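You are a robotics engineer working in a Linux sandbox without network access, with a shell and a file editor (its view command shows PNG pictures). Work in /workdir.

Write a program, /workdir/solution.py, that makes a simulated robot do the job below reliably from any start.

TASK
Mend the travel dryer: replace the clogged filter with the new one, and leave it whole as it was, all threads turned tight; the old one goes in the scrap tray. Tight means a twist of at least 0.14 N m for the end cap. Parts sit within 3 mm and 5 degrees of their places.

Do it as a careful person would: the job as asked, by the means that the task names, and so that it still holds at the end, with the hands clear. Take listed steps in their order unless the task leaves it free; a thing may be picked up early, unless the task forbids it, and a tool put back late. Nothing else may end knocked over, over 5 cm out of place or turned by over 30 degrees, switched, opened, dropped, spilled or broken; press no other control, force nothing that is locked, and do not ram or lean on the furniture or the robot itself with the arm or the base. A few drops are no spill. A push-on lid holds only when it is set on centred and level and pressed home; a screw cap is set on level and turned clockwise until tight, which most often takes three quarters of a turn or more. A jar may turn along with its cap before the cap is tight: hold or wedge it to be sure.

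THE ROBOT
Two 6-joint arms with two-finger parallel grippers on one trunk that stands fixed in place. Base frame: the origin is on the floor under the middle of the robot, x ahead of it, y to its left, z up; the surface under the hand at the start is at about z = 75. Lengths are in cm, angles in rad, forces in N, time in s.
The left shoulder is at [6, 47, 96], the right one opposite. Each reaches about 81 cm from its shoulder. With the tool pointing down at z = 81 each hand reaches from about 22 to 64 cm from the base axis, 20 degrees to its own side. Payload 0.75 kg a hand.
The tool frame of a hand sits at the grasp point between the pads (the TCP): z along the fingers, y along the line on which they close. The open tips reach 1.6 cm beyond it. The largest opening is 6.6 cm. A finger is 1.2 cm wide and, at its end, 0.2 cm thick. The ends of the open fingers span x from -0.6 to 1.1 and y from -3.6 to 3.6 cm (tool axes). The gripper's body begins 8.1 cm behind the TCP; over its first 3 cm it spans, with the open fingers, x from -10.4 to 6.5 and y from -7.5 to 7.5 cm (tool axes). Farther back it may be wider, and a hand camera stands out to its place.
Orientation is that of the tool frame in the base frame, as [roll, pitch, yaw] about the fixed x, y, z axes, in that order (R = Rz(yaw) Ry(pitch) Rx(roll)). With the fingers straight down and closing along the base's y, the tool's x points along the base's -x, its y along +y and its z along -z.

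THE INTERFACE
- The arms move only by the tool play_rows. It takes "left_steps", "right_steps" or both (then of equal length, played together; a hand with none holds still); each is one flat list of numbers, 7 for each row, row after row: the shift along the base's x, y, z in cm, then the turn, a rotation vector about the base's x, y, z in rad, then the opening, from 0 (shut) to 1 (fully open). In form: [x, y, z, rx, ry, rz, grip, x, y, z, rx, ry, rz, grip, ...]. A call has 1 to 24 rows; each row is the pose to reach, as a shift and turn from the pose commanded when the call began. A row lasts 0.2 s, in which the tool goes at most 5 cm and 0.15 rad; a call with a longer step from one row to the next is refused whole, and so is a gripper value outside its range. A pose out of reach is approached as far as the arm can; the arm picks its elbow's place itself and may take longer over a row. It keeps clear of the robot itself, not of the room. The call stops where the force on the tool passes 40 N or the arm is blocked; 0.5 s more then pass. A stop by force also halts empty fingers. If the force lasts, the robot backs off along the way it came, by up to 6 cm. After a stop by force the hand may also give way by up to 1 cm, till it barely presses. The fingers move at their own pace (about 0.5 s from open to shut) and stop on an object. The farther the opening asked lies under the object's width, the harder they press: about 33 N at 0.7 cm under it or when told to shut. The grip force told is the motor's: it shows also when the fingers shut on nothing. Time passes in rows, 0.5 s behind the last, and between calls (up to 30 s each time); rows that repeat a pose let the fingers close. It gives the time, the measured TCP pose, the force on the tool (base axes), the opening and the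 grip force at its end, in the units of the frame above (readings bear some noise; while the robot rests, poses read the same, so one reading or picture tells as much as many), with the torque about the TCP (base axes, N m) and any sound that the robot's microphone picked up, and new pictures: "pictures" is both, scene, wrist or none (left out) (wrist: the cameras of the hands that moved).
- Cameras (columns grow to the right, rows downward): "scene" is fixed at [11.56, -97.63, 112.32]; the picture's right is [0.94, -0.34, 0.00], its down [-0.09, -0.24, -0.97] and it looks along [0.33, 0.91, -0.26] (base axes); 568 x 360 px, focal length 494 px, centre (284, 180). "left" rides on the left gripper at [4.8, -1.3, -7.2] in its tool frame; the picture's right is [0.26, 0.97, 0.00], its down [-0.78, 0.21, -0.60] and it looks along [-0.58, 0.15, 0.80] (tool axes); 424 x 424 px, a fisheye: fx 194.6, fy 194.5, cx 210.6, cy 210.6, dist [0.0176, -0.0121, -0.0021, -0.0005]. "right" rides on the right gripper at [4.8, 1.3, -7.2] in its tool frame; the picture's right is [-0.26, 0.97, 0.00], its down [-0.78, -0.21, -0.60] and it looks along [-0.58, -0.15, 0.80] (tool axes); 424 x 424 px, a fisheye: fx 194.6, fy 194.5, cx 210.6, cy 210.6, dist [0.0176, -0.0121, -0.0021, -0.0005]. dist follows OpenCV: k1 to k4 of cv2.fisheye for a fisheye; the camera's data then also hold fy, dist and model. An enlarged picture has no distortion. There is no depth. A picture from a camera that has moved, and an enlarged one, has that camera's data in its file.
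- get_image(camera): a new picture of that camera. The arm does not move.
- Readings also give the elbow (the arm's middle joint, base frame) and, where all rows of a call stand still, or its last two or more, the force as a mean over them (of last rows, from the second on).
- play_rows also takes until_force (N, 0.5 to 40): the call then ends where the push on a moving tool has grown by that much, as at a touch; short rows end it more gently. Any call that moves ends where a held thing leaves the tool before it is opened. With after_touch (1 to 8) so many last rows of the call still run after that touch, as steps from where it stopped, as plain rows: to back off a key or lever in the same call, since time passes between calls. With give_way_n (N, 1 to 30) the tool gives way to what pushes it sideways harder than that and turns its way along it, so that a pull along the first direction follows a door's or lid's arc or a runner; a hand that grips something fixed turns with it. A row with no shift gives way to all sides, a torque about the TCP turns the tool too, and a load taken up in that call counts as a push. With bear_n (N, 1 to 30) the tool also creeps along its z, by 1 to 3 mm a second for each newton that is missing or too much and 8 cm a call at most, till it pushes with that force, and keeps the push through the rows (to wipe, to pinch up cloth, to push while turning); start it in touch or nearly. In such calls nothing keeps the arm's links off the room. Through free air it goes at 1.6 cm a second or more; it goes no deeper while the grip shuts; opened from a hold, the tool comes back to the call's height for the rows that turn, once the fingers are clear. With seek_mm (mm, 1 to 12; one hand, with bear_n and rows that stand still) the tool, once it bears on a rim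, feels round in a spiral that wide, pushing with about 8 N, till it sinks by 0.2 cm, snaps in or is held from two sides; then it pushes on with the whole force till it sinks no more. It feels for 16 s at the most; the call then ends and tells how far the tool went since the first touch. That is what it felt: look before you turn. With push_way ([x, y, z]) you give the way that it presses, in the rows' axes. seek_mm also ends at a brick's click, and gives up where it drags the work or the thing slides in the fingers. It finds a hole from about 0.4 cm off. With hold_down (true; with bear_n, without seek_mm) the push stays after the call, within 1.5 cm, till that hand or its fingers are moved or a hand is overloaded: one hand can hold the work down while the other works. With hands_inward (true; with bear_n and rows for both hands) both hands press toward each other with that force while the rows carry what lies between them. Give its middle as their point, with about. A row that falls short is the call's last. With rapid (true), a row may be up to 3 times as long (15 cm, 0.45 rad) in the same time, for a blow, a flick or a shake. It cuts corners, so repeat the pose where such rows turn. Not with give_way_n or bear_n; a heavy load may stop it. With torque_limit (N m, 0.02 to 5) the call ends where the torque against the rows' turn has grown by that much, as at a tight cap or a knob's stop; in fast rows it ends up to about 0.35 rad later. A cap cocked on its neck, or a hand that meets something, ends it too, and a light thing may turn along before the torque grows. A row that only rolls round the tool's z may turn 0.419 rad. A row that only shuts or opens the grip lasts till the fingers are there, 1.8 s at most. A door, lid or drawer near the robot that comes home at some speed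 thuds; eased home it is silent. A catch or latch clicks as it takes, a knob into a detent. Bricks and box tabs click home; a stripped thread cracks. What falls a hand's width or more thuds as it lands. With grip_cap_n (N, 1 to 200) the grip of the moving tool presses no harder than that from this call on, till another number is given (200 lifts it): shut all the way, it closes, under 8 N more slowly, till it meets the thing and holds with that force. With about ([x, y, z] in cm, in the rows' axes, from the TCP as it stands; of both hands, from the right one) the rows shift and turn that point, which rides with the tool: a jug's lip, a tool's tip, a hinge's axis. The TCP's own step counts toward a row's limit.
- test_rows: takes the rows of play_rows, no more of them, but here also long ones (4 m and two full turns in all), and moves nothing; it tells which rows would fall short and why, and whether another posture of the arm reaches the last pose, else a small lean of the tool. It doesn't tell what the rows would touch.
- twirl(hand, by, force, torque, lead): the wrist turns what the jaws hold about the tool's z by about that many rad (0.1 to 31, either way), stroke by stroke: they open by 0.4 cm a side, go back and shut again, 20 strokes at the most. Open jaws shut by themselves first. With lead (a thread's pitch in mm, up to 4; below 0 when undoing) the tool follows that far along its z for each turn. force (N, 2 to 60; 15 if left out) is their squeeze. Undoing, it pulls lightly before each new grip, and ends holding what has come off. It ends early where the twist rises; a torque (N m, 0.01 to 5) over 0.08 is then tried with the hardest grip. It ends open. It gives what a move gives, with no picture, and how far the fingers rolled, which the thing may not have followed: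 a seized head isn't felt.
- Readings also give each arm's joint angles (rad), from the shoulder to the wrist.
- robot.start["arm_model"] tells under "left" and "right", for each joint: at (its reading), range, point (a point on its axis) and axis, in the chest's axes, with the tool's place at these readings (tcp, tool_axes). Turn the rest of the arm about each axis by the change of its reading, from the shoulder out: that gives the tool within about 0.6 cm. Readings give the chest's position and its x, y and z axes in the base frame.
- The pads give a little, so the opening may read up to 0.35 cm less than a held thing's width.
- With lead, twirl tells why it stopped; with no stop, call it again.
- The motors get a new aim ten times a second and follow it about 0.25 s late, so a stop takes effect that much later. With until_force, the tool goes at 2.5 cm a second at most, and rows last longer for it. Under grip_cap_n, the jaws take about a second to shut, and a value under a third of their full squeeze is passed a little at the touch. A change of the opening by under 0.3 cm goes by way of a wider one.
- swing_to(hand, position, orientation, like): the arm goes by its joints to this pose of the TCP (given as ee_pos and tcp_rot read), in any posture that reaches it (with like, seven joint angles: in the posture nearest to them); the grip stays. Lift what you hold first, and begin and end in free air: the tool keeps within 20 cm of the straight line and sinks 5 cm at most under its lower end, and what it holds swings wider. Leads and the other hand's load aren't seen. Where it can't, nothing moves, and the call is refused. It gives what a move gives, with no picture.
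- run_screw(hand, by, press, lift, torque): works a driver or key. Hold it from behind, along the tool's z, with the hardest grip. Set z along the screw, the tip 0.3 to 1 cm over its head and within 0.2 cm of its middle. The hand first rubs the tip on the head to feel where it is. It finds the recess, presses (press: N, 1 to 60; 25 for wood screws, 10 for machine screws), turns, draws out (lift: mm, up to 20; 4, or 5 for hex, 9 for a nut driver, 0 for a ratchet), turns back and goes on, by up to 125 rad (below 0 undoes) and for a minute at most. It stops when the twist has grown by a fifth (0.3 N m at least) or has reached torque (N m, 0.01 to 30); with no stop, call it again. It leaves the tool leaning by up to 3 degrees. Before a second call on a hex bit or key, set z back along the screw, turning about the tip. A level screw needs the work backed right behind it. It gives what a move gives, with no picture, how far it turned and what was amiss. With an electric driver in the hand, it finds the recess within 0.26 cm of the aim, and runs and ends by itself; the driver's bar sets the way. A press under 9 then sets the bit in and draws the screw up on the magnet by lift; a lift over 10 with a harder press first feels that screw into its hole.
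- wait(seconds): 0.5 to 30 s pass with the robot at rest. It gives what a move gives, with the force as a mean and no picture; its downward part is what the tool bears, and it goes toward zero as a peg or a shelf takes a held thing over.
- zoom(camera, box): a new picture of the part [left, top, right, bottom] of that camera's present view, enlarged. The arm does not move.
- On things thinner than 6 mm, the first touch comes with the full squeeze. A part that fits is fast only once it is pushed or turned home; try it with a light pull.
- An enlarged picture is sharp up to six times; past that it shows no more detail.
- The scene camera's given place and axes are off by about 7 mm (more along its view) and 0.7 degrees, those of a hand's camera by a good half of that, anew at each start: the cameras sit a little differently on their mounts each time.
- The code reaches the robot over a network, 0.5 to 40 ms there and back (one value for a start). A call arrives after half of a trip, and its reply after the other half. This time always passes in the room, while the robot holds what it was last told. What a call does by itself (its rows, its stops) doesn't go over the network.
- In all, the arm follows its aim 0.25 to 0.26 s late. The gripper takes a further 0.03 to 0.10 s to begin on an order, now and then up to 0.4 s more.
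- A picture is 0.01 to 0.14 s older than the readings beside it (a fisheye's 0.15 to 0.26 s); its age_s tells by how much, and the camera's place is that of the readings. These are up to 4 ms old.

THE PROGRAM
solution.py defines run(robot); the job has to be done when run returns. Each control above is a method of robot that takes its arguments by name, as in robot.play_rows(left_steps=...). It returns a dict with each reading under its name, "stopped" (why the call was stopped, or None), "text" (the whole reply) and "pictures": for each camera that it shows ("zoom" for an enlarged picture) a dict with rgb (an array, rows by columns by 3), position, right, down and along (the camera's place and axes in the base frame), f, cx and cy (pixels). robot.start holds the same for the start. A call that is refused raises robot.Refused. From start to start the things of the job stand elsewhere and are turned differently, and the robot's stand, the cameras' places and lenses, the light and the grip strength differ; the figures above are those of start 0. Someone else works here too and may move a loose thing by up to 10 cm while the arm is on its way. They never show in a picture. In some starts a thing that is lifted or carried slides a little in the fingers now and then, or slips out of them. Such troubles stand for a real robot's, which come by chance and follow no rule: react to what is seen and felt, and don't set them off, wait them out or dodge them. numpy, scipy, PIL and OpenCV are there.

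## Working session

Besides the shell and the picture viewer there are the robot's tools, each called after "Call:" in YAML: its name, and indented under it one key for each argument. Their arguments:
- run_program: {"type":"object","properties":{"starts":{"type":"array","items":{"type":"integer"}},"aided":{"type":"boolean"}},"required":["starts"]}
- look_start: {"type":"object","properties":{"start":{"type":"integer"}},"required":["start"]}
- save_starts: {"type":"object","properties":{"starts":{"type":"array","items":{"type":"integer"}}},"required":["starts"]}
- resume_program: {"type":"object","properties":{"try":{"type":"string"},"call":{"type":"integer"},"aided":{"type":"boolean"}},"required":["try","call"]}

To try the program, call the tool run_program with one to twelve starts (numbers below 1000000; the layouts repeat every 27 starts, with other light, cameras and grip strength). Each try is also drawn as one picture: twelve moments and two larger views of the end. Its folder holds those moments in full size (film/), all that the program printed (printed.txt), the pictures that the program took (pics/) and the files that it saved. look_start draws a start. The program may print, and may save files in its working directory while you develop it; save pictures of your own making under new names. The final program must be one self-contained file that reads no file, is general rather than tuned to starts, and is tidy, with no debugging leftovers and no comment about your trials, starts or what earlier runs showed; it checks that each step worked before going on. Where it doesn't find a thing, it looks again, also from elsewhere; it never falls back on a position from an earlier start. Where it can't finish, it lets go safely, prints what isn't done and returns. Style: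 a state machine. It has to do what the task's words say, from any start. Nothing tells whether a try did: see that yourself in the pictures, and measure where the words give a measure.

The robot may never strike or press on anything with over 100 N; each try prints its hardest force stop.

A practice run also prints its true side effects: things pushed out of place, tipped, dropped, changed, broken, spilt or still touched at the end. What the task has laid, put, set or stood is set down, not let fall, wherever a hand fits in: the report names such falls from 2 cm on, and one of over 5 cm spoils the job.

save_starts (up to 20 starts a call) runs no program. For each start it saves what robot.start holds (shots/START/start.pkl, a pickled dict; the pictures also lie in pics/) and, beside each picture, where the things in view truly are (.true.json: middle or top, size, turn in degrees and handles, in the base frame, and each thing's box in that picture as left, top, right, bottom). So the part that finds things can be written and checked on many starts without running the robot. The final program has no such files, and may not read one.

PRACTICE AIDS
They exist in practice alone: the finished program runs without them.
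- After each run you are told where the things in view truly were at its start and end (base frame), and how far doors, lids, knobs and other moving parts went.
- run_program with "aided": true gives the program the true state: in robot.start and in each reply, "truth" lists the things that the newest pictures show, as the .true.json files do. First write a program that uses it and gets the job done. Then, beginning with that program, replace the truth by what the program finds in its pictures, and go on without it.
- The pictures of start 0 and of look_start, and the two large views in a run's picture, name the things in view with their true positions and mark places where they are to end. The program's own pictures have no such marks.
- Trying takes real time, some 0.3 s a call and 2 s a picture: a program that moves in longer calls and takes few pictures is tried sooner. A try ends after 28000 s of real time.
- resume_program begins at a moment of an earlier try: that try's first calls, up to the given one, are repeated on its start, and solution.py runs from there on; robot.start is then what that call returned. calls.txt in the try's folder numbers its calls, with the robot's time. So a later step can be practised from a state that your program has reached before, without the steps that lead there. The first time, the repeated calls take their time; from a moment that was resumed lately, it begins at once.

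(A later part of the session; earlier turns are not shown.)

```bash
cd /workdir; cat src/c_vision.py src/d_things.py
```

```text
class Picture:
    """A picture with its lens and the camera's place and axes in a chosen frame."""

    def __init__(self, data, place=None, axes=None):
        self.data = data
        self.place = np.array(data["position"]) if place is None else place
        self.axes = np.column_stack([data["right"], data["down"], data["along"]]) if axes is None else axes
        self.rgb = np.asarray(data["rgb"], np.float32)
        self.grey = cv2.GaussianBlur(self.rgb.mean(2), (0, 0), 0.8)
        self.focal = np.array([data["f"], data.get("fy", data["f"])])
        self.middle = np.array([data["cx"], data["cy"]]) - 0.5
        self.fisheye = data.get("model") == "fisheye"

    def tinted(self, colour):
        """The same view, bright where it is teal or red and dark elsewhere."""
        red, green, blue = np.moveaxis(cv2.GaussianBlur(self.rgb, (0, 0), 0.8), 2, 0)
        cool = np.maximum(green, blue)
        tint = (np.minimum(green, blue) - red) / (cool + 8) if colour == "teal" else (red - cool) / (red + 8)
        picture = copy.copy(self)
        picture.grey = (40 + 200 * np.clip(tint, 0, 1)).astype(np.float32)
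        return picture

    def bend(self, angle):
        return angle * np.polyval([*self.data["dist"][::-1], 1.0], angle * angle)

    def project(self, points):
        local = (points - self.place) @ self.axes
        if self.fisheye:
            radial = np.hypot(local[..., 0], local[..., 1]) + 1e-9
            scale = self.bend(np.minimum(np.arctan2(radial, local[..., 2]), 1.5)) / radial
        else:
            scale = 1 / np.maximum(local[..., 2], 1e-3)
        return local[..., :2] * scale[..., None] * self.focal + self.middle

    def rays(self, pixels):
        flat = (np.asarray(pixels, float) - self.middle) / self.focal
        if self.fisheye:
            radial = np.linalg.norm(flat, axis=-1, keepdims=True) + 1e-9
            table = np.linspace(0, 1.4, 300)
            flat = flat / radial * np.tan(np.interp(radial, self.bend(table), table))
        return unit(np.concatenate([flat, np.ones_like(flat[..., :1])], -1)) @ self.axes.T

    def on_level(self, pixels, height):
        rays = self.rays(pixels)
        return self.place + rays * (height - self.place[2]) / np.minimum(rays[..., 2:], -0.02)

    def shows(self, pixels, margin=3):
        size = np.array(self.grey.shape[::-1])
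        inside = ((pixels >= margin) & (pixels < size - 1 - margin)).all(-1)
        if self.fisheye:
            inside &= np.linalg.norm(pixels - self.middle, axis=-1) < size[0] / 2 - margin
        return inside

    def sample(self, pixels, layer=None):
        layer = self.grey if layer is None else layer
        grid = np.ascontiguousarray(pixels, np.float32).reshape(-1, pixels.shape[-2], 2)
        values = cv2.remap(layer, grid, None, cv2.INTER_LINEAR, borderMode=cv2.BORDER_REPLICATE)
        return values.reshape(pixels.shape[:-1] + layer.shape[2:])


class Edges:
    """Points on a thing's edges: their direction, their outer side, and whether that side
    is brighter (+1), darker (-1) or either (0)."""

    def __init__(self, points, along, outward, sign, group=0):
        self.points, self.along, self.outward = np.broadcast_arrays(points, along, outward)
        self.sign = np.broadcast_to(sign, len(self.points))
        self.group = np.broadcast_to(group, len(self.points))

    def fields(self):
        return self.points, self.along, self.outward, self.sign, self.group

    @staticmethod
    def joined(parts):
        return Edges(*(np.concatenate(field) for field in zip(*(part.fields() for part in parts))))

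    def only(self, keep):
        return Edges(*(field[keep] for field in self.fields()))

    def placed(self, position, rotation):
        return Edges(position + self.points @ rotation.T, self.along @ rotation.T,
                     self.outward @ rotation.T, self.sign, self.group)

    def seen_in(self, picture):
        """Their pixels, and there the unit normals that point to the outer side."""
        pixels = picture.project(self.points)
        along = unit(picture.project(self.points + 0.01 * self.along) - pixels)
        normals = np.column_stack([along[:, 1], -along[:, 0]])
        outward = picture.project(self.points + 0.01 * self.outward) - pixels
        return pixels, normals * np.where((normals * outward).sum(1) < 0, -1, 1)[:, None]


def contrast(outer, inner, sign):
    step = (outer - inner) / (outer + inner + 30.0)
    return np.where(sign == 0, np.abs(step), step * sign)


def best_shifts(picture, edges, shifts, spacing, count):
    """A few distinct shifts, out of many, that lay the edges best on those in the picture."""
    edges = edges.only(slice(None, None, max(1, len(edges.sign) // 130)))
    pixels, normals = edges.seen_in(picture)
    width = max(1.0, spacing * picture.focal[0] / norm(edges.points.mean(0) - picture.place))
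    layer = cv2.GaussianBlur(picture.grey, (0, 0), 0.45 * width)
    scores = []
    for batch in np.array_split(shifts, 1 + len(shifts) // 2000):
        moved = picture.project(edges.points + batch[:, None])
        steps = contrast(picture.sample(moved + 0.8 * width * normals, layer),
                         picture.sample(moved - 0.8 * width * normals, layer), edges.sign)
        scores.append((np.tanh(steps / 0.05) * picture.shows(moved)).mean(1))
    scores, sight = np.concatenate(scores), unit(edges.points.mean(0) - picture.place)
    for _ in range(count):
        best = shifts[scores.argmax()]
        yield best
        way = shifts - best
        scores[np.linalg.norm(way - 0.8 * np.outer(way @ sight, sight), axis=1) < 1.2 * spacing] = -1


def find_steps(picture, pixels, normals, sign, reach):
    """Along each normal: the distance to the clearest edge within reach, and its contrast."""
    span = np.arange(-reach - 1.5, reach + 1.51, 0.5)
    profile = picture.sample(pixels[:, None] + span[:, None] * normals[:, None])
    slope = profile[:, 4:] - profile[:, :-4]
    slope = np.where(sign[:, None] == 0, np.abs(slope), slope * sign[:, None])
    span, rows = span[2:-2], np.arange(len(pixels))
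    peak = (slope[:, 1:-1] >= slope[:, :-2]) & (slope[:, 1:-1] > slope[:, 2:])
    merit = np.where(peak, slope[:, 1:-1] * (1 - 0.5 * (span[1:-1] / reach) ** 2), 0)
    best = merit.argmax(1) + 1
    before, top, after = (slope[rows, best + k] for k in (-1, 0, 1))
    offset = span[best] + 0.25 * np.clip((before - after) / np.minimum(before - 2 * top + after, -1e-6), -2, 2)
    strength = np.where(merit.max(1) > 0, top / (2 * profile[rows, best + 2] + 30.0), 0)
    return offset, strength * picture.shows(pixels)


class Fit:
    """A pose fitted to a picture's edges, with the share of them that agree."""

    def __init__(self, position, rotation, share=0.0, shares=(), merit=0.0):
        self.position, self.rotation = position, rotation
        self.share, self.shares, self.merit = share, dict(shares), merit

    @property
    def axis(self):
        return self.rotation[:, 2]


def fit_edges(picture, edges_at, start, turned, shift, reach, trust):
    """Refines a pose, beginning at a shift from it. edges_at(position, rotation) gives the edges in
    sight; trust is how far the pose may be off: three lengths and three angles about its own axes."""
    position, rotation = start + shift, turned
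    scale = picture.focal[0] / norm(position - picture.place)
    prior = 1 / np.asarray(trust, float) ** 2
    for shrink in (1, 0.8, 0.6, 0.4, 0.3, 0, 0):
        span = max(2.0, round(reach * scale * shrink))
        edges = edges_at(position, rotation)
        if len(edges.sign) < 12:
            return Fit(position, rotation)
        pixels, normals = edges.seen_in(picture)
        offset, strength = find_steps(picture, pixels, normals, edges.sign, span)
        arms = edges.points - position
        motions = [*turned.T[:, None], *(np.cross(axis, arms) for axis in turned.T)]
        jacobian = np.column_stack([((picture.project(edges.points + 1e-3 * motion) - pixels) * normals).sum(1)
                                    for motion in motions]) / 1e-3
        drift = np.r_[(position - start) @ turned, turn_vector(rotation @ turned.T) @ turned]
        step = np.zeros(6)
        for softness in (0.6, 0.3, 0.2, 0.2):
            miss = offset - jacobian @ step
            weight = np.clip(strength / 0.06, 0, 1) ** 2 / (1 + (miss / (softness * span)) ** 2) ** 2 / 0.5 ** 2
            hessian = jacobian.T @ (jacobian * weight[:, None]) + np.diag(prior)
            step = np.linalg.solve(hessian, jacobian.T @ (weight * offset) - prior * drift)
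        position, rotation = position + turned @ step[:3], turn(turned @ step[3:]) @ rotation
    miss = offset - jacobian @ step
    agree = (np.abs(miss) < 0.9) & (strength > 0.015)
    shares = {int(group): float(agree[edges.group == group].mean()) for group in np.unique(edges.group)}
    merit = np.mean(np.tanh(strength / 0.06) / (1 + (miss / 0.7) ** 2))
    return Fit(position, rotation, float(agree.mean()), shares, float(merit))


def shift_grid(picture, position, across, deep, spacing):
    """Shifts that fill a cylinder about the line of sight."""
    sight = turn(swing(UP, position - picture.place))
    ticks = np.arange(-math.ceil(across / spacing), math.ceil(across / spacing) + 1) * spacing
    depths = np.arange(-math.ceil(deep / spacing / 3), math.ceil(deep / spacing / 3) + 1) * spacing * 3
    grid = np.stack(np.meshgrid(ticks, ticks, depths), -1).reshape(-1, 3)
    return grid[np.hypot(grid[:, 0], grid[:, 1]) <= across + spacing / 2] @ sight.T


def rim(radius, depth, sign, group=0, count=72):
    """A circle about a round part's axis, so far under its top."""
    angles = (np.arange(count) + 0.37) * 2 * math.pi / count
    outward = np.column_stack([np.cos(angles), np.sin(angles), np.zeros(count)])
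    return Edges(radius * outward - depth * UP, np.cross(UP, outward), outward, sign, group)


def hull_seen(picture, corners):
    """A frame that looks at a convex body, and the corners on its outline in their order."""
    sight = turn(swing(UP, corners.mean(0) - picture.place))
    local = (corners - picture.place) @ sight
    flat = (local[:, :2] / np.maximum(local[:, 2:], 0.2)).astype(np.float32)
    order = cv2.convexHull(flat, returnPoints=False)[:, 0]
    return sight, corners[order], flat[order]


def outline(picture, corners, sign, group=0, count=90):
    """Edges spread evenly along the outline of the convex body with these corners."""
    _, first, flat = hull_seen(picture, corners)
    sides = np.roll(first, -1, 0) - first
    ends = np.r_[0, np.cumsum(np.linalg.norm(np.roll(flat, -1, 0) - flat, axis=1))]
    way = np.interp((np.arange(count) + 0.5) / count * ends[-1], ends, np.arange(len(ends)))
    side = way.astype(int)
    points = first[side] + sides[side] * (way - side)[:, None]
    return Edges(points, unit(sides[side]), unit(points - corners.mean(0)), sign, group)


def overlaps(picture, points, corners, margin=0.004):
    """Which points appear within the outline of the convex body with these corners."""
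    sight, _, flat = hull_seen(picture, corners)
    local = (points - picture.place) @ sight
    sides = unit(np.roll(flat, -1, 0) - flat)
    to = (local[:, :2] / np.maximum(local[:, 2:], 1e-3))[:, None] - flat
    return (sides[:, 0] * to[..., 1] - sides[:, 1] * to[..., 0] > -margin).all(1)


def turned_shape(profile, count=60):
    """Corners of a round body with these radii at these depths under its top."""
    return np.vstack([rim(radius, depth, 0, count=count).points for radius, depth in profile])


def level_grid(middle, extent, per_cm):
    ticks = np.arange(-round(extent * per_cm), round(extent * per_cm) + 1) / per_cm
    return np.stack(np.meshgrid(ticks + middle[0], ticks + middle[1], [middle[2]]), -1)[:, :, 0]


def find_circles(picture, middle, extent, radius, count=4):
    """Middles of the clearest level circles of this radius near a point, with their clearness."""
    per_cm = min(12.0, 0.8 * picture.focal[0] / (picture.place[2] - middle[2]))
    grid = level_grid(middle, extent + radius + 0.5, per_cm)
    pixels = picture.project(grid)
    blur = max(0.1, 0.4 * picture.focal[0] / norm(middle - picture.place) / per_cm)
    flat = np.log(picture.sample(pixels, cv2.GaussianBlur(picture.grey, (0, 0), blur)) + 15)
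    slope = (cv2.Sobel(flat, -1, 1, 0) + 1j * cv2.Sobel(flat, -1, 0, 1)) * picture.shows(pixels) / 8
    grain = slope ** 2 / (np.abs(slope) ** 2 + 0.012 ** 2)
    ticks = np.arange(-int(1.2 * radius * per_cm) - 2, int(1.2 * radius * per_cm) + 3)
    spokes = ticks[None, :] + 1j * ticks[:, None] + 1e-6
    scores = []
    for size in (0.94, 1.0, 1.06):
        ring = np.exp(-0.5 * ((np.abs(spokes) - size * radius * per_cm) / 0.7) ** 2)
        kernel = ring / ring.sum() * (spokes / np.abs(spokes)) ** 2
        scores.append(sum(cv2.filter2D(np.float32(part(grain)), -1, np.float32(part(kernel)),
                                       borderType=cv2.BORDER_CONSTANT) for part in (np.real, np.imag)))
    score = np.max(scores, 0) * (np.linalg.norm(grid - middle, axis=-1) <= extent)
    found = []
    for _ in range(count):
        best = np.unravel_index(score.argmax(), score.shape)
        found.append((grid[best], float(score[best])))
        score[np.linalg.norm(grid - grid[best], axis=-1) < 0.6 * radius] = -1
    return found


def facing(picture, edges, least):
    """The edges whose outer side is turned toward the camera."""
    return edges.only((unit(picture.place - edges.points) * edges.outward).sum(1) > least)


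def uncovered(picture, edges, *bodies):
    for corners in bodies:
        edges = edges.only(~overlaps(picture, edges.points, corners))
    return edges


class Thing:
    """Something to be seen. Its corners and edges are given about its own origin and axes.
    It counts as seen where the share `sure` of its edges is found. Edges that a first fit
    has missed are sought again within each of its `reaches`."""

    sure = 0.5
    reaches = ()
    colour = None
    corners = None

    def corners_at(self, position, rotation=LEVEL):
        return position + self.corners @ rotation.T

    def edges(self, picture, position, rotation):
        raise NotImplementedError


class Part(Thing):
    """A round part, with its origin in the middle of its top.

    seat: how far its top lies over the dryer's neck when it is in place.
    entry: how far its foot is over the neck where its close fit begins.
    bite: how far the fingertips reach down its side.
    aim: how well the fingers must be centred on it.  circle: the radius of its clearest rim.
    """

    aim, entry, sure = 0.2, 0.0, 0.6

    def __init__(self, name, radius, height, chamfer, seat, bite):
        self.name, self.radius, self.circle, self.height = name, radius, radius - chamfer / 2, height
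        self.seat, self.bite = seat, bite
        self.corners = turned_shape([(radius - chamfer, 0), (radius, chamfer), (radius, height)])


class Filter(Part):
    """A pleated drum between two discs; the foot of one that stands in the neck is hidden."""

    TOP = turned_shape([(1.98, 0), (2.1, 0.12), (2.1, 0.4)])

    def __init__(self, name, steps=(0.12, 2.6, 2.88)):
        super().__init__(name, 2.1, 3.0, 0.12, seat=1.6, bite=1.25)
        self.steps = Edges.joined([rim(2.1, depth, 0, 2 + group, 96) for group, depth in enumerate(steps)])

    def edges(self, picture, position, rotation):
        return Edges.joined([outline(picture, position + self.TOP @ rotation.T, 0),
                             facing(picture, rim(1.98, 0, 0, 1).placed(position, rotation), -0.3),
                             facing(picture, self.steps.placed(position, rotation), 0.05)])


class Cage(Part):
    entry = 1.6

    def __init__(self):
        super().__init__("mesh cage", 2.4, 1.9, 0.1, seat=1.9, bite=1.45)

    def edges(self, picture, position, rotation):
        return Edges.joined([outline(picture, self.corners_at(position, rotation), 0),
                             facing(picture, rim(2.3, 0, 0, 1).placed(position, rotation), -0.3),
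                             facing(picture, rim(2.4, 0.11, 0, 2).placed(position, rotation), 0.05)])


class Cap(Part):
    aim = 0.13
    SLOTS = Edges.joined([rim(radius + side * 0.105, 0, side, count=60)
                          for radius in (0.814, 1.267, 1.72, 2.174) for side in (-1, 1)])

    def __init__(self):
        super().__init__("end cap", 2.95, 3.4, 0.25, seat=2.4, bite=2.4)

    def edges(self, picture, position, rotation):
        return self.SLOTS.placed(position, rotation)


class Bore(Thing):
    """The mouth of the empty neck."""

    name, circle, seat = "empty neck", 2.17, 0.0
    corners = turned_shape([(3.0, 0)])

    def edges(self, picture, position, rotation):
        return rim(self.circle, 0, 1).placed(position, rotation)


class Collar(Thing):
    """The line under the neck at which the teal body begins."""

    name, colour = "dryer's neck", "teal"
    corners = turned_shape([(3.2, 0), (3.2, 4)], 24)

    def __init__(self, count):
        self.count = count

    def edges(self, picture, position, rotation):
        arc = facing(picture, rim(3.03, 1.4, 1, 2, self.count).placed(position, rotation), 0.03)
        return Edges(arc.points, arc.along, -rotation[:, 2], arc.sign, arc.group)


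def handle_shape(depth):
    angles = np.linspace(0, 2 * math.pi, 32, endpoint=False)
    section = np.column_stack([np.cos(angles), np.sin(angles)])
    section /= (np.abs(section) ** 2.6).sum(1, keepdims=True) ** (1 / 2.6)
    return np.vstack([np.column_stack([np.full(32, out), section * size - [0, depth]])
                      for out, size in ((2.6, [1.46, 1.9]), (13.1, [1.53, 1.86]), (13.6, [1.03, 1.36]))])


class Dryer(Thing):
    """The teal body, with its origin on top of the neck and its x along the handle."""

    name, colour, height, sure = "dryer", "teal", 16.8, 0.45
    reaches = (2.5, 1.5, 0.6)
    HANDLE_DEPTH = 4.75
    HANDLE = handle_shape(HANDLE_DEPTH)
    BARREL = turned_shape([(2.97, 1.45), (3.1, 3.0), (3.1, 6.5), (2.8, 9.0), (2.5, 11.8)], 40)
    TOP = turned_shape([(2.95, -2.4), (3.0, 1.45)], 24)
    corners = np.vstack([HANDLE, BARREL])

    def edges(self, picture, position, rotation):
        handle, barrel, top = (position + body @ rotation.T for body in (self.HANDLE, self.BARREL, self.TOP))
        return Edges.joined([uncovered(picture, outline(picture, handle, -1, 0, 70), barrel, top),
                             uncovered(picture, outline(picture, barrel, -1, 1, 70), handle, top),
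                             uncovered(picture, Collar(40).edges(picture, position, rotation), handle)])

    def guesses(self, picture, count=3):
        """The places and turns that lay its body best on what is teal in the picture."""
        teal = cv2.GaussianBlur(np.float32(picture.tinted("teal").grey > 85), (0, 0), 1.5)
        places = level_grid([34, 5, TABLE + self.height], 32, 1.0).reshape(-1, 3)
        places = places[(places[:, 0] > 15) & (places[:, 0] < 52)]
        toward = unit((picture.place - places) * [1, 1, 0])

        def teal_at(*points):
            pixels = picture.project(np.stack(points, 1))
            return (picture.sample(pixels, teal) * picture.shows(pixels)).sum(1)

        barrel = teal_at(*(places + 2.2 * toward - depth * UP for depth in (3, 6, 9))) - 2 * teal_at(places)
        places, barrel = places[barrel > -0.5], barrel[barrel > -0.5]
        yaws = np.radians(np.arange(0, 360, 8))
        inside = np.array([[out, 0, -self.HANDLE_DEPTH] for out in (4.3, 8.5, 10, 11.5, 12.7)])
        outside = np.array([[out, side, -self.HANDLE_DEPTH]
                            for out, side in ((9, 3.2), (9, -3.2), (12, 3.2), (12, -3.2), (15.5, 0))])
        scores = np.column_stack([barrel + teal_at(*(places + point for point in inside @ turn(UP * yaw).T))
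                                  - teal_at(*(places + point for point in outside @ turn(UP * yaw).T)) for yaw in yaws])
        for _ in range(count):
            place, yaw = np.unravel_index(scores.argmax(), scores.shape)
            if scores[place, yaw] > 3.5:
                yield places[place], yaws[yaw]
            scores[np.linalg.norm(places - places[place], axis=1) < 4] = 0


class Tray(Thing):
    """The red tray, with its origin in the middle of its floor and its x along its length."""

    name, colour, height = "scrap tray", "red", 0.4
    corners = np.vstack([rim(1.2, depth, 0, count=24).points + [x * (5.3 - inset), y * (3.8 - inset), 0]
                         for x in (-1, 1) for y in (-1, 1) for depth, inset in ((-2.4, 0), (0.4, 0.4))])

    def edges(self, picture, position, rotation):
        return outline(picture, self.corners_at(position, rotation), -1)

    def guesses(self, picture):
        """The poses of red patches of its size."""
        grid = level_grid([35, -18, TABLE + 1.8], 32, 4)
        pixels = picture.project(grid)
        red = (picture.sample(pixels, picture.tinted("red").grey) > 110) & picture.shows(pixels) & (grid[..., 0] < 62)
        count, labels = cv2.connectedComponents(np.uint8(red))
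        for label in range(1, count):
            middle, (length, width), angle = cv2.minAreaRect(np.float32(grid[labels == label][:, :2]))
            if 70 < length * width < 260:
                yield at_height(middle, TABLE + self.height), turn(UP * math.radians(angle + 90 * (width > length)))


CAP, CAGE, OLD_FILTER, NEW_FILTER = Cap(), Cage(), Filter("clogged filter"), Filter("new filter")
SEATED_FILTER = Filter("filter in the neck", steps=(0.12,))
BORE, COLLAR, DRYER, TRAY = Bore(), Collar(180), Dryer(), Tray()


def measure(picture, thing, position, rotation, across, trust, covers=(), deep=None):
    """Fits a thing that lies within `across` of a pose, and within `deep` along the line of
    sight; `covers` are bodies that may hide it."""
    picture = picture.tinted(thing.colour) if thing.colour else picture

    def edges_at(position, rotation):
        edges = uncovered(picture, thing.edges(picture, position, rotation), *covers)
        return edges.only(picture.shows(picture.project(edges.points)))

    spacing = max(0.06, across / 9)
    edges, best = edges_at(position, rotation), Fit(position, rotation)
    if len(edges.sign) < 12:
        return best
    shifts = shift_grid(picture, position, across, across if deep is None else deep, spacing)
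    for tried, shift in enumerate(best_shifts(picture, edges, shifts, spacing, 16)):
        fit = fit_edges(picture, edges_at, position, rotation, shift, max(0.15, 1.5 * spacing), trust)
        best = max(best, fit, key=lambda fit: fit.merit)
        if tried >= 3 and best.share > 0.75:
            break
    for reach in thing.reaches:
        fit = fit_edges(picture, edges_at, best.position, best.rotation, np.zeros(3), reach, trust)
        best = max(best, fit, key=lambda fit: fit.merit)
    return best
```

```bash
cd /workdir; cat src/e_eye.py src/f_hand.py src/g_bench.py
```

```text
def finger_edges(opening):
    """The straight edges of both fingers' outlines, in the tool frame."""
    lines = (([-2.347, 0.576, -4.0], [-0.273, 0.002, 1.779], 16, [0, -1, 0]),
             ([-0.19, 0.002, 1.782], [0.42, 0.005, 1.806], 6, [0, -1, 0]),
             ([0.784, 0.366, 1.4], [1.312, 1.481, -1.2], 14, [0, 1, 1]))
    parts = []
    for side in (1, -1):
        for first, last, count, outward in lines:
            first, last, mirror = np.array(first), np.array(last), np.array([1, side, 1])
            points = first + (last - first) * np.linspace(0.05, 0.95, count)[:, None] + [0, opening / 2, 0]
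            parts.append(Edges(points * mirror, unit(last - first) * mirror, outward * mirror, 1, len(parts)))
    return Edges.joined(parts)


def finger_shapes(opening):
    """Corners of both fingers, in the tool frame."""
    sections = ((1.8, -0.3, 0.45, 0.0, 0.25), (1.4, -0.45, 0.8, 0.0, 0.4), (-4.0, -2.4, 1.8, 0.0, 2.7))
    corners = np.array([[x, y + opening / 2, z] for z, *xs, inner, outer in sections for x in xs for y in (inner, outer)])
    return [corners, corners * [1, -1, 1]]


class Eye:
    """A hand's camera. Its pictures are placed in the base frame by the arm's readings."""

    def __init__(self, link, arm):
        self.link, self.arm = link, arm
        self.lens = Picture(link.robot.start["pictures"][arm.side])
        self.place = (self.lens.place - arm.position) @ arm.rotation
        self.axes = turn(turn_vector(arm.rotation.T @ self.lens.axes))

    def placed(self, data):
        rotation = self.arm.rotation
        return Picture(data, self.arm.position + rotation @ self.place, rotation @ self.axes)

    def look(self):
        return self.placed(self.link.call("get_image", camera=self.arm.side)["pictures"][self.arm.side])

    def look_at(self, points, margin=8):
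        """The most detailed picture that holds these points."""
        pixels = self.placed(self.lens.data).project(np.asarray(points))
        low, high = pixels.min(0), pixels.max(0)
        half = min(140, max(36, (high - low).max() / 2 + margin))
        middle = np.clip((low + high) / 2, half, np.array(self.lens.grey.shape[::-1]) - half)
        box = [int(value) for value in (*(middle - half), *(middle + half))]
        data = self.link.call("zoom", camera=self.arm.side, box=box)["pictures"]["zoom"]
        return self.placed(data) if data["f"] > self.lens.focal[0] else self.look()

    def calibrate(self):
        """Corrects the camera's place on the hand by where the fingers appear."""
        position, rotation = self.arm.position, self.arm.rotation
        fingers = finger_edges(self.arm.opening)
        edges = fingers.placed(position, rotation)
        picture = self.look_at(edges.points, 22)
        shift, = best_shifts(picture, edges, shift_grid(picture, position, 1.0, 1.8, 0.1), 0.1, 1)
        fit = fit_edges(picture, fingers.placed, position, rotation, shift, 0.15, [0.5] * 3 + [0.006] * 3)
        if fit.share < 0.8 or min(fit.shares.values()) < 0.4:
            return False
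        self.place = (picture.place - fit.position) @ fit.rotation
        self.axes = fit.rotation.T @ picture.axes
        return True


class Hand(Arm):
    """An arm with its camera and the part that it holds. The two arms' readings disagree by a
    centimetre or more, so each hand keeps its own idea of where the dryer's neck is."""

    SQUEEZE = 24
    BALLS = np.array([[0, 3.6, 0.9, 0.8], [-0.3, 4.2, -1.8, 1.5], [-0.5, 4.8, -5.3, 2.2], [0, 5.3, -9.8, 2.3],
                      [0, 1.8, -9.8, 2.5], [-8.2, 0.8, -10.2, 2.2], [-4.5, 0, -11.5, 2.0], [4.8, 1.3, -8.2, 1.7],
                      [0, 0, -14.5, 3.0], [0, 0, -19.0, 3.5]])
    BALLS = np.vstack([BALLS, BALLS * [1, -1, 1, 1]])

    def __init__(self, link, side):
        super().__init__(link, side)
        self.eye = Eye(link, self)
        self.rest_position = np.array([30.0, math.copysign(32.0, self.shoulder[1]), 107.0])
        self.load, self.load_position, self.load_rotation = None, None, None
        self.neck = None

    def play(self, rows, **options):
        reply = super().play(rows, **options)
        if self.load and self.opening < 2 * self.load.radius - 1.0:
            part, self.load = self.load, None
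            raise Trouble(f"the {part.name} slipped out of the {self.side} hand")
        return reply

    def balls(self, position, rotation):
        """Middles and radii of balls that fill the hand and its load at this pose."""
        balls = self.BALLS
        if self.load:
            middle = self.load_position - self.load_rotation[:, 2] * self.load.height / 2
            balls = np.vstack([balls, [*middle, self.load.radius]])
        return position + balls[:, :3] @ rotation.T, balls[:, 3]

    def load_pose(self):
        return self.position + self.rotation @ self.load_position, self.rotation @ self.load_rotation

    def load_foot(self):
        top, rotation = self.load_pose()
        return top - self.load.height * rotation[:, 2]

    def covers(self):
        """The bodies that stand in the camera's way."""
        bodies = [self.position + corners @ self.rotation.T for corners in finger_shapes(self.opening)]
        return bodies + [self.load.corners_at(*self.load_pose())] if self.load else bodies

    def sight_length(self, point):
        return norm(point - self.position - self.rotation @ self.eye.place)

    def picture_of(self, corners, across):
        return self.eye.look_at(corners, 4 + across * self.eye.lens.focal[0] / self.sight_length(corners.mean(0)))

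    def see(self, thing, position, across=0.6, tilt=0.04, deep=None):
        """The pose of a round thing that stands about where it is expected; None if it doesn't."""
        picture = self.picture_of(thing.corners_at(position), across)
        fit = measure(picture, thing, position, LEVEL, across, (1, 1, 1, tilt, tilt, 1e-4), self.covers(), deep)
        return fit if fit.share > thing.sure else None

    def see_dryer(self, neck, yaw, across):
        """The pose of the dryer near this one; None if it isn't there."""
        picture, fits = self.picture_of(DRYER.corners_at(neck, turn(UP * yaw)), across), []
        for by in (0, -0.15, 0.15, -0.33, 0.33):
            fit = measure(picture, DRYER, neck + 5 * (heading(yaw) - heading(yaw + by)), turn(UP * (yaw + by)),
                          across, (1.5, 1.5, 1.5, 0.05, 0.05, 0.15), self.covers())
            handle, barrel, collar = (fit.shares.get(group, 0) for group in range(3))
            if fit.share > DRYER.sure and handle > 0.4 and barrel + collar > 0.6:
                fits.append(fit)
            if len(fits) >= 2:
                break
        return max(fits, key=lambda fit: fit.merit, default=None)

    def see_circle(self, thing, middle):
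        """Looks closely whether a circle at a thing's level is that thing, upright; returns its pose if so."""
        deep = 0.5 + 0.05 * self.sight_length(middle)
        fit = self.see(thing, middle, 0.45, 0.08, deep)
        return fit if fit and degrees_between(fit.axis, UP) < 12 and abs(fit.position[2] - middle[2]) < deep else None

    def find(self, thing, position, extent, picture=None):
        """The pose of an upright round thing within `extent` of a point; None if it isn't there."""
        for middle, clearness in find_circles(picture or self.eye.look(), position, extent, thing.circle, 3):
            fit = clearness > 0.25 and self.see_circle(thing, middle)
            if fit:
                return fit
        return None

    def level_by(self, fit, gain=1.0):
        """Corrects the hand's rotation by a thing that is upright, and returns the thing's position."""
        change = turn(gain * swing(fit.axis, UP))
        self.correction = change @ self.correction
        return self.position + change @ (fit.position - self.position)

    def upright(self):
        """The nearest rotation with the fingers straight down."""
        return turn(swing(-self.rotation[:, 2], UP)) @ self.rotation

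    @staticmethod
    def grip_position(part, top, rotation):
        """Where the TCP goes for the fingertips to reach down the part's sides by its bite."""
        down = -rotation[2, 2]
        along = 1.75 - (part.bite / 2 - 0.45 * math.sqrt(max(0.0, 1 - down ** 2))) / down
        return top - UP * part.bite / 2 - along * rotation[:, 2]

    def close_in(self, part, top, rotation):
        """Lowers the open fingers round a part, looking again at each step; returns its top."""
        for height in (part.bite + 0.9, 0.0):
            for _ in range(3):
                aim = self.grip_position(part, top, rotation) + height * UP
                self.move(aim, rotation, 0.12, pace=0.5 if height == 0 else 1.5, tries=1)
                fit = self.see(part, top)
                if not fit:
                    raise Trouble(f"the {part.name} is not under the {self.side} hand")
                top = self.level_by(fit, 0.6 if height else 0.0)
                miss = self.grip_position(part, top, rotation) + height * UP - self.position
                if norm(miss[:2]) < part.aim + 0.03 * height and abs(miss[2]) < (0.7 if height else 0.2):
                    break
        return top

    def clasp(self, part, top):
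        """Shuts the fingers on a part and notes how it lies in them."""
        self.set_opening(0, grip_cap_n=self.SQUEEZE)
        if abs(self.opening - 2 * part.radius + 0.17) > 0.3:
            raise Trouble(f"the {self.side} hand did not get hold of the {part.name}")
        self.load = part
        self.load_position, self.load_rotation = (top - self.position) @ self.rotation * [1, 0, 1], self.rotation.T

    def check_load(self, picture=None, showing=None):
        """Looks how the part lies in the fingers now: it may have slid or tipped between them."""
        part, (position, rotation), fits = showing or self.load, self.load_pose(), []
        picture = picture or self.picture_of(part.corners_at(position, rotation), 1.2)
        for tip, across in ((0, 0.5), (0, 1.4), (0.25, 1.2), (-0.25, 1.2)):
            fits.append(measure(picture, part, position, turn(tip * self.rotation[:, 1]) @ rotation, across,
                                (1, 1, 1, 0.15, 0.15, 1e-4), self.covers()[:2]))
            if fits[-1].share > 0.75:
                break
        fit = max(fits, key=lambda fit: fit.merit)
        if fit.share < part.sure:
            return False
        self.load_position = (fit.position - self.position) @ self.rotation
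        self.load_rotation = self.rotation.T @ fit.rotation
        return True

    def pose_for_load(self, foot, rotation):
        """The tool's pose, near this rotation, at which its load stands upright on a point."""
        rotation = turn(swing(rotation @ self.load_rotation[:, 2], UP)) @ rotation
        return foot + self.load.height * UP - rotation @ self.load_position, rotation

    def bear_down(self, force, rows=10):
        return self.stand(rows, bear_n=force, push_way=[0, 0, -1])

    def let_go(self):
        """Opens the fingers and lifts them clear of what they held."""
        part, self.load = self.load, None
        self.set_opening(2 * part.radius + 1.8)
        self.glide(self.position + (part.bite + 1.2) * UP, self.rotation, pace=0.8)
        self.grip = 1.0


class Bench:
    """Both hands and what is known of the things on the table: ways, views and searches."""

    def __init__(self, robot):
        self.link = Link(robot)
        self.left, self.right = Hand(self.link, "left"), Hand(self.link, "right")
        self.handle_yaw, self.tray = None, None
        self.on_table = {}

    def obstacles(self, hand, but=None):
        """Balls that fill what this hand must keep clear of."""
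        other = self.right if hand is self.left else self.left
        balls = [np.column_stack(other.balls(other.position, other.rotation))]
        if hand.neck is not None:
            balls += [[*hand.neck - depth * UP, 3.2] for depth in (0.3, 3, 6, 9, 12)]
            balls += [[*hand.neck - 19 * UP, 6.3]]
            balls += [[*hand.neck - 4.5 * UP + out * heading(self.handle_yaw), 2.1] for out in (5, 7.5, 10, 12.3)]
        balls += [[*top - UP * part.height / 2, part.radius + 0.3]
                  for part, top in self.on_table.items() if part is not but]
        return np.vstack(balls)

    def clearance(self, hand, poses, but=None):
        obstacles, least = self.obstacles(hand, but), math.inf
        for pose in poses:
            middles, radii = hand.balls(*pose)
            gaps = np.linalg.norm(middles[:, None] - obstacles[:, :3], axis=-1) - radii[:, None] - obstacles[:, 3]
            least = min(least, gaps.min())
        return least

    def travel(self, hand, position, rotation):
        """Goes to a pose by the lowest way that is clear."""
        start, goal = (hand.position, hand.rotation), (position, hand.eased(position, rotation))
        needed = min(3.0, self.clearance(hand, [start, goal]) - 0.3)
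        for height in (0, 86, 92, 97, 101, 105, 109):
            way = [(at_height(place, height), hand.eased(at_height(place, height), turned))
                   for place, turned in (start, goal) if place[2] < height] + [goal]
            poses = [(a + part * (b - a), turn(part * turn_vector(after @ before.T)) @ before)
                     for (a, before), (b, after) in zip([start] + way, way) for part in np.linspace(0, 1, 16)]
            if self.clearance(hand, poses) > needed:
                break
        for pose in way:
            hand.move(*pose, within=1.0)

    def rest(self, hand):
        self.travel(hand, hand.rest_position, TOOL_DOWN)

    def calibrate(self, hand):
        """Calibrates a camera, trying its fingers against several backgrounds."""
        for yaw, lean, out in ((0, 0.7, 0), (0, 1.0, 0), (-0.4, 0.85, 3), (0.4, 0.85, 3), (0, 0.5, 5)):
            hand.move(np.array([32.0 + out, 0.66 * hand.rest_position[1], 110.0]), pointing(yaw, lean), 1.5)
            if hand.eye.calibrate():
                return
        raise Trouble(f"the {hand.side} camera does not make out its fingers")

    def views(self, hand, target):
        """Takes the hand to one place after another from which it sees the table round a point."""
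        side = math.copysign(1.0, hand.shoulder[1])
        for x, y, z in ((-1, 9, 109), (9, 14, 108), (-1, -3, 110), (4, 24, 108), (12, 4, 104)):
            position = np.array([min(max(target[0] + x, 28), 44), side * max(side * target[1] + y, 4), z])
            self.travel(hand, position, TOOL_DOWN)
            yield hand.eye.look()

    def find_dryer(self):
        hand = self.left
        for picture in self.views(hand, [31, 9] if hand.neck is None else hand.neck):
            for guess in DRYER.guesses(picture):
                fit = hand.see_dryer(*guess, 2.2)
                if fit and abs(fit.position[2] - TABLE - DRYER.height) < 2.5:
                    hand.neck = self.right.neck = at_height(fit.position, TABLE + DRYER.height)
                    self.handle_yaw = bearing(fit.rotation[:, 0])
                    return
        raise Trouble("the dryer is not to be seen standing on the table")

    def topmost(self, things=(CAP, CAGE, SEATED_FILTER, BORE)):
        """Which of these is uppermost on the dryer; None if none sits there as it should."""
        hand = self.left
        for offset in ([-1, 0, 7.5], [0, 3, 7.5]):
            self.travel(hand, hand.neck + offset, TOOL_DOWN)
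            picture = hand.eye.look()
            for thing in things:
                fit = hand.find(thing, hand.neck + thing.seat * UP, 3.0, picture)
                if fit:
                    hand.neck = at_height(fit.position, hand.neck[2])
                    return thing
        return None

    def find_tray(self):
        hand = self.right
        for picture in self.views(hand, [35, -18] if self.tray is None else self.tray):
            if self.see_tray(picture):
                return
        raise Trouble("the scrap tray is not to be seen")

    def see_tray(self, picture):
        for guess in TRAY.guesses(picture):
            fit = measure(picture, TRAY, *guess, 1.2, (1.5, 1.5, 1.0, 0.02, 0.02, 0.15), self.right.covers())
            if fit.share > TRAY.sure:
                self.tray = fit.position
                return True
        return False

    def spot_part(self, hand, picture, part):
        """Looks for a part that stands on the table in this picture."""
        others = [top for other, top in self.on_table.items() if other is not part]
        for middle, clearness in find_circles(picture, np.array([34, 16, TABLE + part.height]), 34, part.circle, 6):
            if clearness > 0.45 and 18 < middle[0] < 58 and apart(middle, hand.neck) > 7:
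                fit = hand.see_circle(part, middle)
                if fit and all(apart(fit.position, top) > 3 for top in others):
                    self.on_table[part] = at_height(fit.position, middle[2])
                    return True
        return False

    def find_part(self, part):
        for picture in self.views(self.left, self.on_table.get(part, self.left.neck + [2, 14, 0])):
            if self.spot_part(self.left, picture, part):
                return
        raise Trouble(f"the {part.name} is not to be seen standing on the table")

    def free_spot(self):
        """The handiest place on the bare mat to the left of the dryer."""
        hand, ground = self.left, at_height(self.left.neck, TABLE)
        self.travel(hand, np.array([44.0, min(ground[1] + 19, 38.0), 102.0]), TOOL_DOWN)
        picture, grid = hand.eye.look(), level_grid([34, ground[1] + 18, TABLE], 24, 2)
        pixels = picture.project(grid)
        colours = picture.sample(pixels, cv2.GaussianBlur(picture.rgb, (0, 0), 1.0))
        grey = colours.mean(-1)
        mat = np.median(grey[np.linalg.norm(grid - ground - [2, 14, 0], axis=-1) < 9])
        strange = (grey > 1.7 * mat + 10) | (grey < 0.4 * mat) | (np.ptp(colours, axis=-1) > 0.3 * grey + 8)
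        clutter = cv2.blur(np.float32(strange | ~picture.shows(pixels)), (21, 21), borderType=cv2.BORDER_REPLICATE)
        cost = 60 * clutter + 0.2 * np.linalg.norm(grid - ground - [0, 17, 0], axis=-1)
        too_near = [27.5 - grid[..., 0], grid[..., 0] - 41, ground[1] + 8 - grid[..., 1]]
        for place, distance in [(ground, 14.0)] + [(top, 9.5) for top in self.on_table.values()]:
            too_near.append(distance - np.linalg.norm(grid[..., :2] - place[:2], axis=-1))
        cost += 2 * np.maximum(0, too_near).sum(0)
        return grid.reshape(-1, 3)[cost.argmin()]

    def grip_rotation(self, hand, part, top):
        """The most upright grip on a part that is within reach and clear of other things, and its clearance."""
        choices = []
        for lean in (0.0, 0.35, 0.55, 0.7, 0.85):
            for swivel in np.radians(np.arange(-84, 85, 12)):
                yaw = bearing(top - hand.shoulder) + swivel
                rotation = pointing(yaw, lean)
                poses = [(hand.grip_position(part, top, rotation) + height * UP, rotation) for height in (0, 3, 6)]
                if hand.stretch(*poses[1]) < hand.WRIST_REACH + 0.5:
                    room = min(2.0, self.clearance(hand, poses, part))
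                    cost = 3 * lean + 0.4 * abs(swivel if lean else yaw) + (hand.strain(*poses[0]) if lean else 0)
                    choices.append((room - cost, yaw, lean, room))
        if not choices:
            raise Trouble(f"the {part.name} is out of the {hand.side} hand's reach")
        _, yaw, lean, room = max(choices)
        return pointing(yaw, lean), room

    def setting_rotation(self, hand, foot):
        """The rotation for standing the load on a point that keeps the hand clear of other things."""
        choices = []
        for swivel in np.radians(np.arange(-84, 85, 12)):
            yaw = bearing(foot - hand.shoulder) + swivel
            rotation = turn(UP * (yaw - bearing(-hand.rotation[:, 0]))) @ hand.rotation
            poses = [hand.pose_for_load(foot + height * UP, rotation) for height in (0, 3, 6)]
            cost = 0.4 * abs(swivel) + max(hand.strain(*pose) for pose in poses)
            choices.append((min(3.0, self.clearance(hand, poses)) - cost, yaw, rotation))
        return max(choices)[2]
```

```bash
cd /workdir; cat src/h_moves.py
```

```text
class Worker(Bench):
    """The moves that the job is made of."""

    PITCH = 0.3
    STROKE = 2.85
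    TIGHT = 0.14
    WRIST_FRICTION = 0.14

    def __init__(self, robot):
        super().__init__(robot)
        self.holding, self.way_back = False, []
        self.neck_height, self.level_at_neck = TABLE + DRYER.height, LEVEL

    def hold_poses(self, rotation_in_handle):
        """The right hand's poses far from the handle, near it and on it."""
        frame = turn(UP * self.handle_yaw)
        rotation, above = frame @ rotation_in_handle, frame @ np.cross([1, 0, 0], -rotation_in_handle[:, 1])
        grip = self.right.neck + frame @ [11.3, 0, -DRYER.HANDLE_DEPTH] + 0.3 * above
        return [(grip + back * frame[:, 0] + up * above, rotation) for back, up in ((7, 9), (2, 6), (0, 0))]

    def hold_grip(self):
        """A grip on the handle that the right arm reaches, and the arm's posture in front of it."""
        hand = self.right
        for lean, roll in ((1.15, 0), (1.15, 0.3), (1.15, -0.3), (1.1, 0.55), (1.1, -0.55), (1.0, 0.8), (1.0, -0.8)):
            grip = turn([roll, 0, 0]) @ pointing(math.pi, lean)
            poses = self.hold_poses(grip)
            postures = [hand.posture(*poses[0], wrist)
                        for wrist in ((0, -0.8), (1.2, -0.8), (-1.2, -0.8), (1.2, 1), (-1.2, 1))]
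            postures = [angles for angles in postures if angles is not None and abs(angles[5]) < 2.4]
            if postures and all(hand.stretch(*pose) < hand.WRIST_REACH for pose in poses):
                return grip, min(postures, key=lambda angles: norm(angles - hand.angles))
        raise Trouble("the handle is out of the right hand's reach")

    def sight_dryer(self, across, gain=1.0):
        """Looks where the dryer stands as the right hand has it, and levels that hand by it."""
        hand = self.right
        fit = hand.see_dryer(hand.neck, self.handle_yaw, across)
        if not fit:
            raise Trouble("the dryer is not in front of the right hand")
        hand.neck, self.handle_yaw = hand.level_by(fit, gain), bearing(fit.rotation[:, 0])

    def hold(self):
        """The right hand takes the handle's end, well away from the switch."""
        hand = self.right
        if self.holding:
            return
        if self.left.position[1] < self.left.neck[1] + 13:
            self.rest(self.left)
        self.rest(hand)
        hand.neck = self.left.neck
        grip, posture = self.hold_grip()
        hand.swing_to(*self.hold_poses(grip)[0], posture)
        self.way_back = self.hold_poses(grip)[:1]
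        for step, across in enumerate((3.0, 1.0)):
            hand.move(*self.hold_poses(grip)[step], within=0.6)
            self.sight_dryer(across, 0.5 if step else 1.0)
        self.way_back = self.hold_poses(grip)[1::-1]
        hand.move(*self.hold_poses(grip)[2], within=0.15, pace=1.0, tries=3)
        hand.set_opening(0, grip_cap_n=200)
        self.holding = True
        if not 2.7 < hand.opening < 3.7:
            raise Trouble("the right hand did not get hold of the handle")

    def release(self):
        hand = self.right
        if self.way_back:
            hand.set_opening(FULL_OPENING)
            self.holding = False
            while self.way_back:
                hand.move(*self.way_back.pop(0), within=1.0, pace=1.5)
            hand.swing_to(hand.rest_position, TOOL_DOWN, hand.posture(hand.rest_position, TOOL_DOWN))

    def come_over(self, hand, part, top):
        """Brings the open hand over a part; returns the grip's rotation."""
        rotation, room = self.grip_rotation(hand, part, top)
        if room < 1.0 and self.holding and top[2] < TABLE + 8:
            self.rest(hand)
            self.release()
            rotation, _ = self.grip_rotation(hand, part, top)
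        self.travel(hand, hand.grip_position(part, top, rotation) + (part.bite + 4.5) * UP, rotation)
        return rotation

    def over_dryer(self, hand, part):
        """Brings the open hand over the dryer's topmost part; returns its top and the grip's rotation."""
        rotation, fit = self.come_over(hand, part, hand.neck + part.seat * UP), None
        if hand is self.right:
            self.sight_dryer(3.0)
            fit = hand.see(part, hand.neck + part.seat * UP, 0.9, 0.08)
        fit = fit or hand.find(part, hand.neck + part.seat * UP, 4.0)
        if not fit:
            raise Trouble(f"the {part.name} is not where it was")
        top = hand.level_by(fit)
        hand.neck = at_height(top, hand.neck[2])
        return top, rotation

    def grip_on_dryer(self, hand, part, showing):
        top = hand.close_in(showing, *self.over_dryer(hand, showing))
        hand.neck = top - part.seat * UP
        hand.clasp(part, top)

    def lift_from_table(self, part):
        hand = self.left
        for look_round in (part not in self.on_table, True, True):
            if look_round:
                self.find_part(part)
            rotation = self.come_over(hand, part, self.on_table[part])
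            fit = hand.find(part, self.on_table[part], 4.0)
            if fit:
                break
        else:
            raise Trouble(f"the {part.name} is not where it was seen")
        top = self.on_table[part] = hand.level_by(fit)
        hand.clasp(part, hand.close_in(part, top, rotation))
        del self.on_table[part]
        hand.glide(hand.position + 3.5 * UP, rotation, pace=1.0, settle=1)

    def set_down(self, hand, foot):
        """Stands the load on a surface; returns where its top is then."""
        rotation = self.setting_rotation(hand, foot)
        self.travel(hand, *hand.pose_for_load(foot + 4.0 * UP, rotation))
        hand.check_load()
        hand.move(*hand.pose_for_load(foot + 1.3 * UP, rotation), within=0.4, pace=1.0)
        hand.bear_down(4)
        top = hand.load_pose()[0]
        hand.let_go()
        return top

    def park(self):
        part = self.left.load
        self.on_table[part] = self.set_down(self.left, self.free_spot())

    def see_neck(self, across, showing=None):
        """Sees the left hand's load and the neck in one picture; False if the neck doesn't show."""
        hand = self.left
        corners = np.vstack([hand.load.corners_at(*hand.load_pose()), COLLAR.corners_at(hand.neck)])
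        picture = hand.picture_of(corners, across - 0.5)
        if not (hand.check_load(picture, showing) or hand.check_load(None, showing)):
            raise Trouble(f"the {hand.load.name} does not lie in the fingers as it should")
        fit = measure(picture, COLLAR, hand.neck, LEVEL, across, (2, 2, 0.02, 1e-4, 1e-4, 1e-4), hand.covers(), 0)
        if fit.share > COLLAR.sure:
            hand.neck = at_height(fit.position, self.neck_height)
        return fit.share > COLLAR.sure

    def foot_from_neck(self, showing=None):
        """The way from the neck to the foot of the left hand's load, as seen now."""
        if not self.see_neck(0.8, showing):
            raise Trouble("the dryer's neck is lost from sight")
        return self.left.load_foot() - self.left.neck

    def hover(self, height):
        """Carries the load to a place over the dryer from which the neck shows beside it."""
        hand = self.left
        hand.correction, hand.neck = self.level_at_neck, at_height(hand.neck, self.neck_height)
        for ahead in (0.0, 1.6, -1.6):
            pose = hand.pose_for_load(hand.neck + [ahead, 0, height], TOOL_DOWN)
            self.travel(hand, *pose)
            hand.move(*pose, within=0.4, tries=1)
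            if self.see_neck(2.2):
                return
        raise Trouble("the dryer's neck is not to be seen")

    def line_up(self, height, within):
        """Brings the load's foot onto the dryer's axis, this high over the neck."""
        hand = self.left
        for _ in range(4):
            hand.glide(*hand.pose_for_load(hand.neck + height * UP, TOOL_DOWN), pace=0.8)
            if norm(self.foot_from_neck()[:2]) < within:
                return

    def put_on_dryer(self, beneath, showing):
        """Sets the left hand's load on the dryer, whose topmost part is `beneath`."""
        hand, part = self.left, self.left.load
        self.hold()
        self.hover(beneath.seat + 3.0)
        self.line_up(beneath.seat + 1.2, 0.2 if beneath.seat > part.entry else 0.8)
        for _ in range(4):
            self.line_up(part.entry + 0.4, 0.11)
            hand.glide(*hand.pose_for_load(hand.neck + (part.entry - 0.8) * UP, TOOL_DOWN), pace=0.15)
            entered = self.foot_from_neck(showing)[2] < part.entry - 0.15
            if entered and degrees_between(hand.load_pose()[1][:, 2], UP) < 5:
                hand.bear_down(5)
                return
            hand.glide(hand.position + UP, hand.rotation, pace=0.4)
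        raise Trouble(f"the {part.name} does not go into its place")

    def sits_right(self, part):
        """Looks whether the topmost part sits level and all the way down."""
        fit = self.left.see(part, self.left.neck + part.seat * UP, tilt=0.15)
        return fit and degrees_between(fit.axis, UP) < 4.5 and fit.position[2] - self.neck_height - part.seat < 0.3

    def take_cap(self, top, angle):
        """Grips the cap on the dryer with the wrist rolled to this angle."""
        hand = self.left
        hand.roll_to(angle)
        hand.clasp(CAP, hand.close_in(CAP, top, hand.upright()))

    def turn_cap(self, by, **options):
        """Turns the held cap counterclockwise, following its thread; False if the turn was stopped."""
        hand = self.left
        position, rotation = hand.position, hand.upright()
        for angle in np.linspace(0, by, math.ceil(abs(by) / 1.45) + 1)[1:]:
            rise = self.PITCH * angle / (2 * math.pi)
            if hand.glide(position + rise * UP, turn(angle * UP) @ rotation, settle=1, **options)["stopped"]:
                return False
        return True

    def cap_is_tight(self):
        """Turns on degree by degree and feels whether the cap stands a twist well over the one asked for."""
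        for _ in range(14):
            self.left.play([np.r_[0, 0, 0, -0.015 * UP]] * 2)
            if self.left.reading("torque")[2] > 2 * self.TIGHT + self.WRIST_FRICTION:
                return True
        return False

    def cap_comes_off(self):
        """Lifts the cap, and feels by the hand on the handle whether the dryer stays behind."""
        hand, start, held = self.left, self.left.position, self.right.position
        hand.glide(start + 2.2 * UP, hand.rotation, pace=0.25)
        if (hand.position - start)[2] - (self.right.position - held)[2] > 1.1:
            return True
        hand.move(start, hand.rotation, within=0.1, pace=0.25, tries=2)
        return False

    def draw_cap(self):
        """Undoes the cap by a stroke under a light pull, so that it rises where its thread ends."""
        hand, start = self.left, self.left.position
        for _ in range(8):
            reply = hand.glide(at_height(start, hand.position[2]), turn(self.STROKE / 4 * UP) @ hand.upright(),
                               settle=0, bear_n=1, push_way=[0, 0, 1], torque_limit=0.45)
            if reply["stopped"] or hand.position[2] > start[2] + 0.7:
                break
        return self.cap_comes_off()
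```

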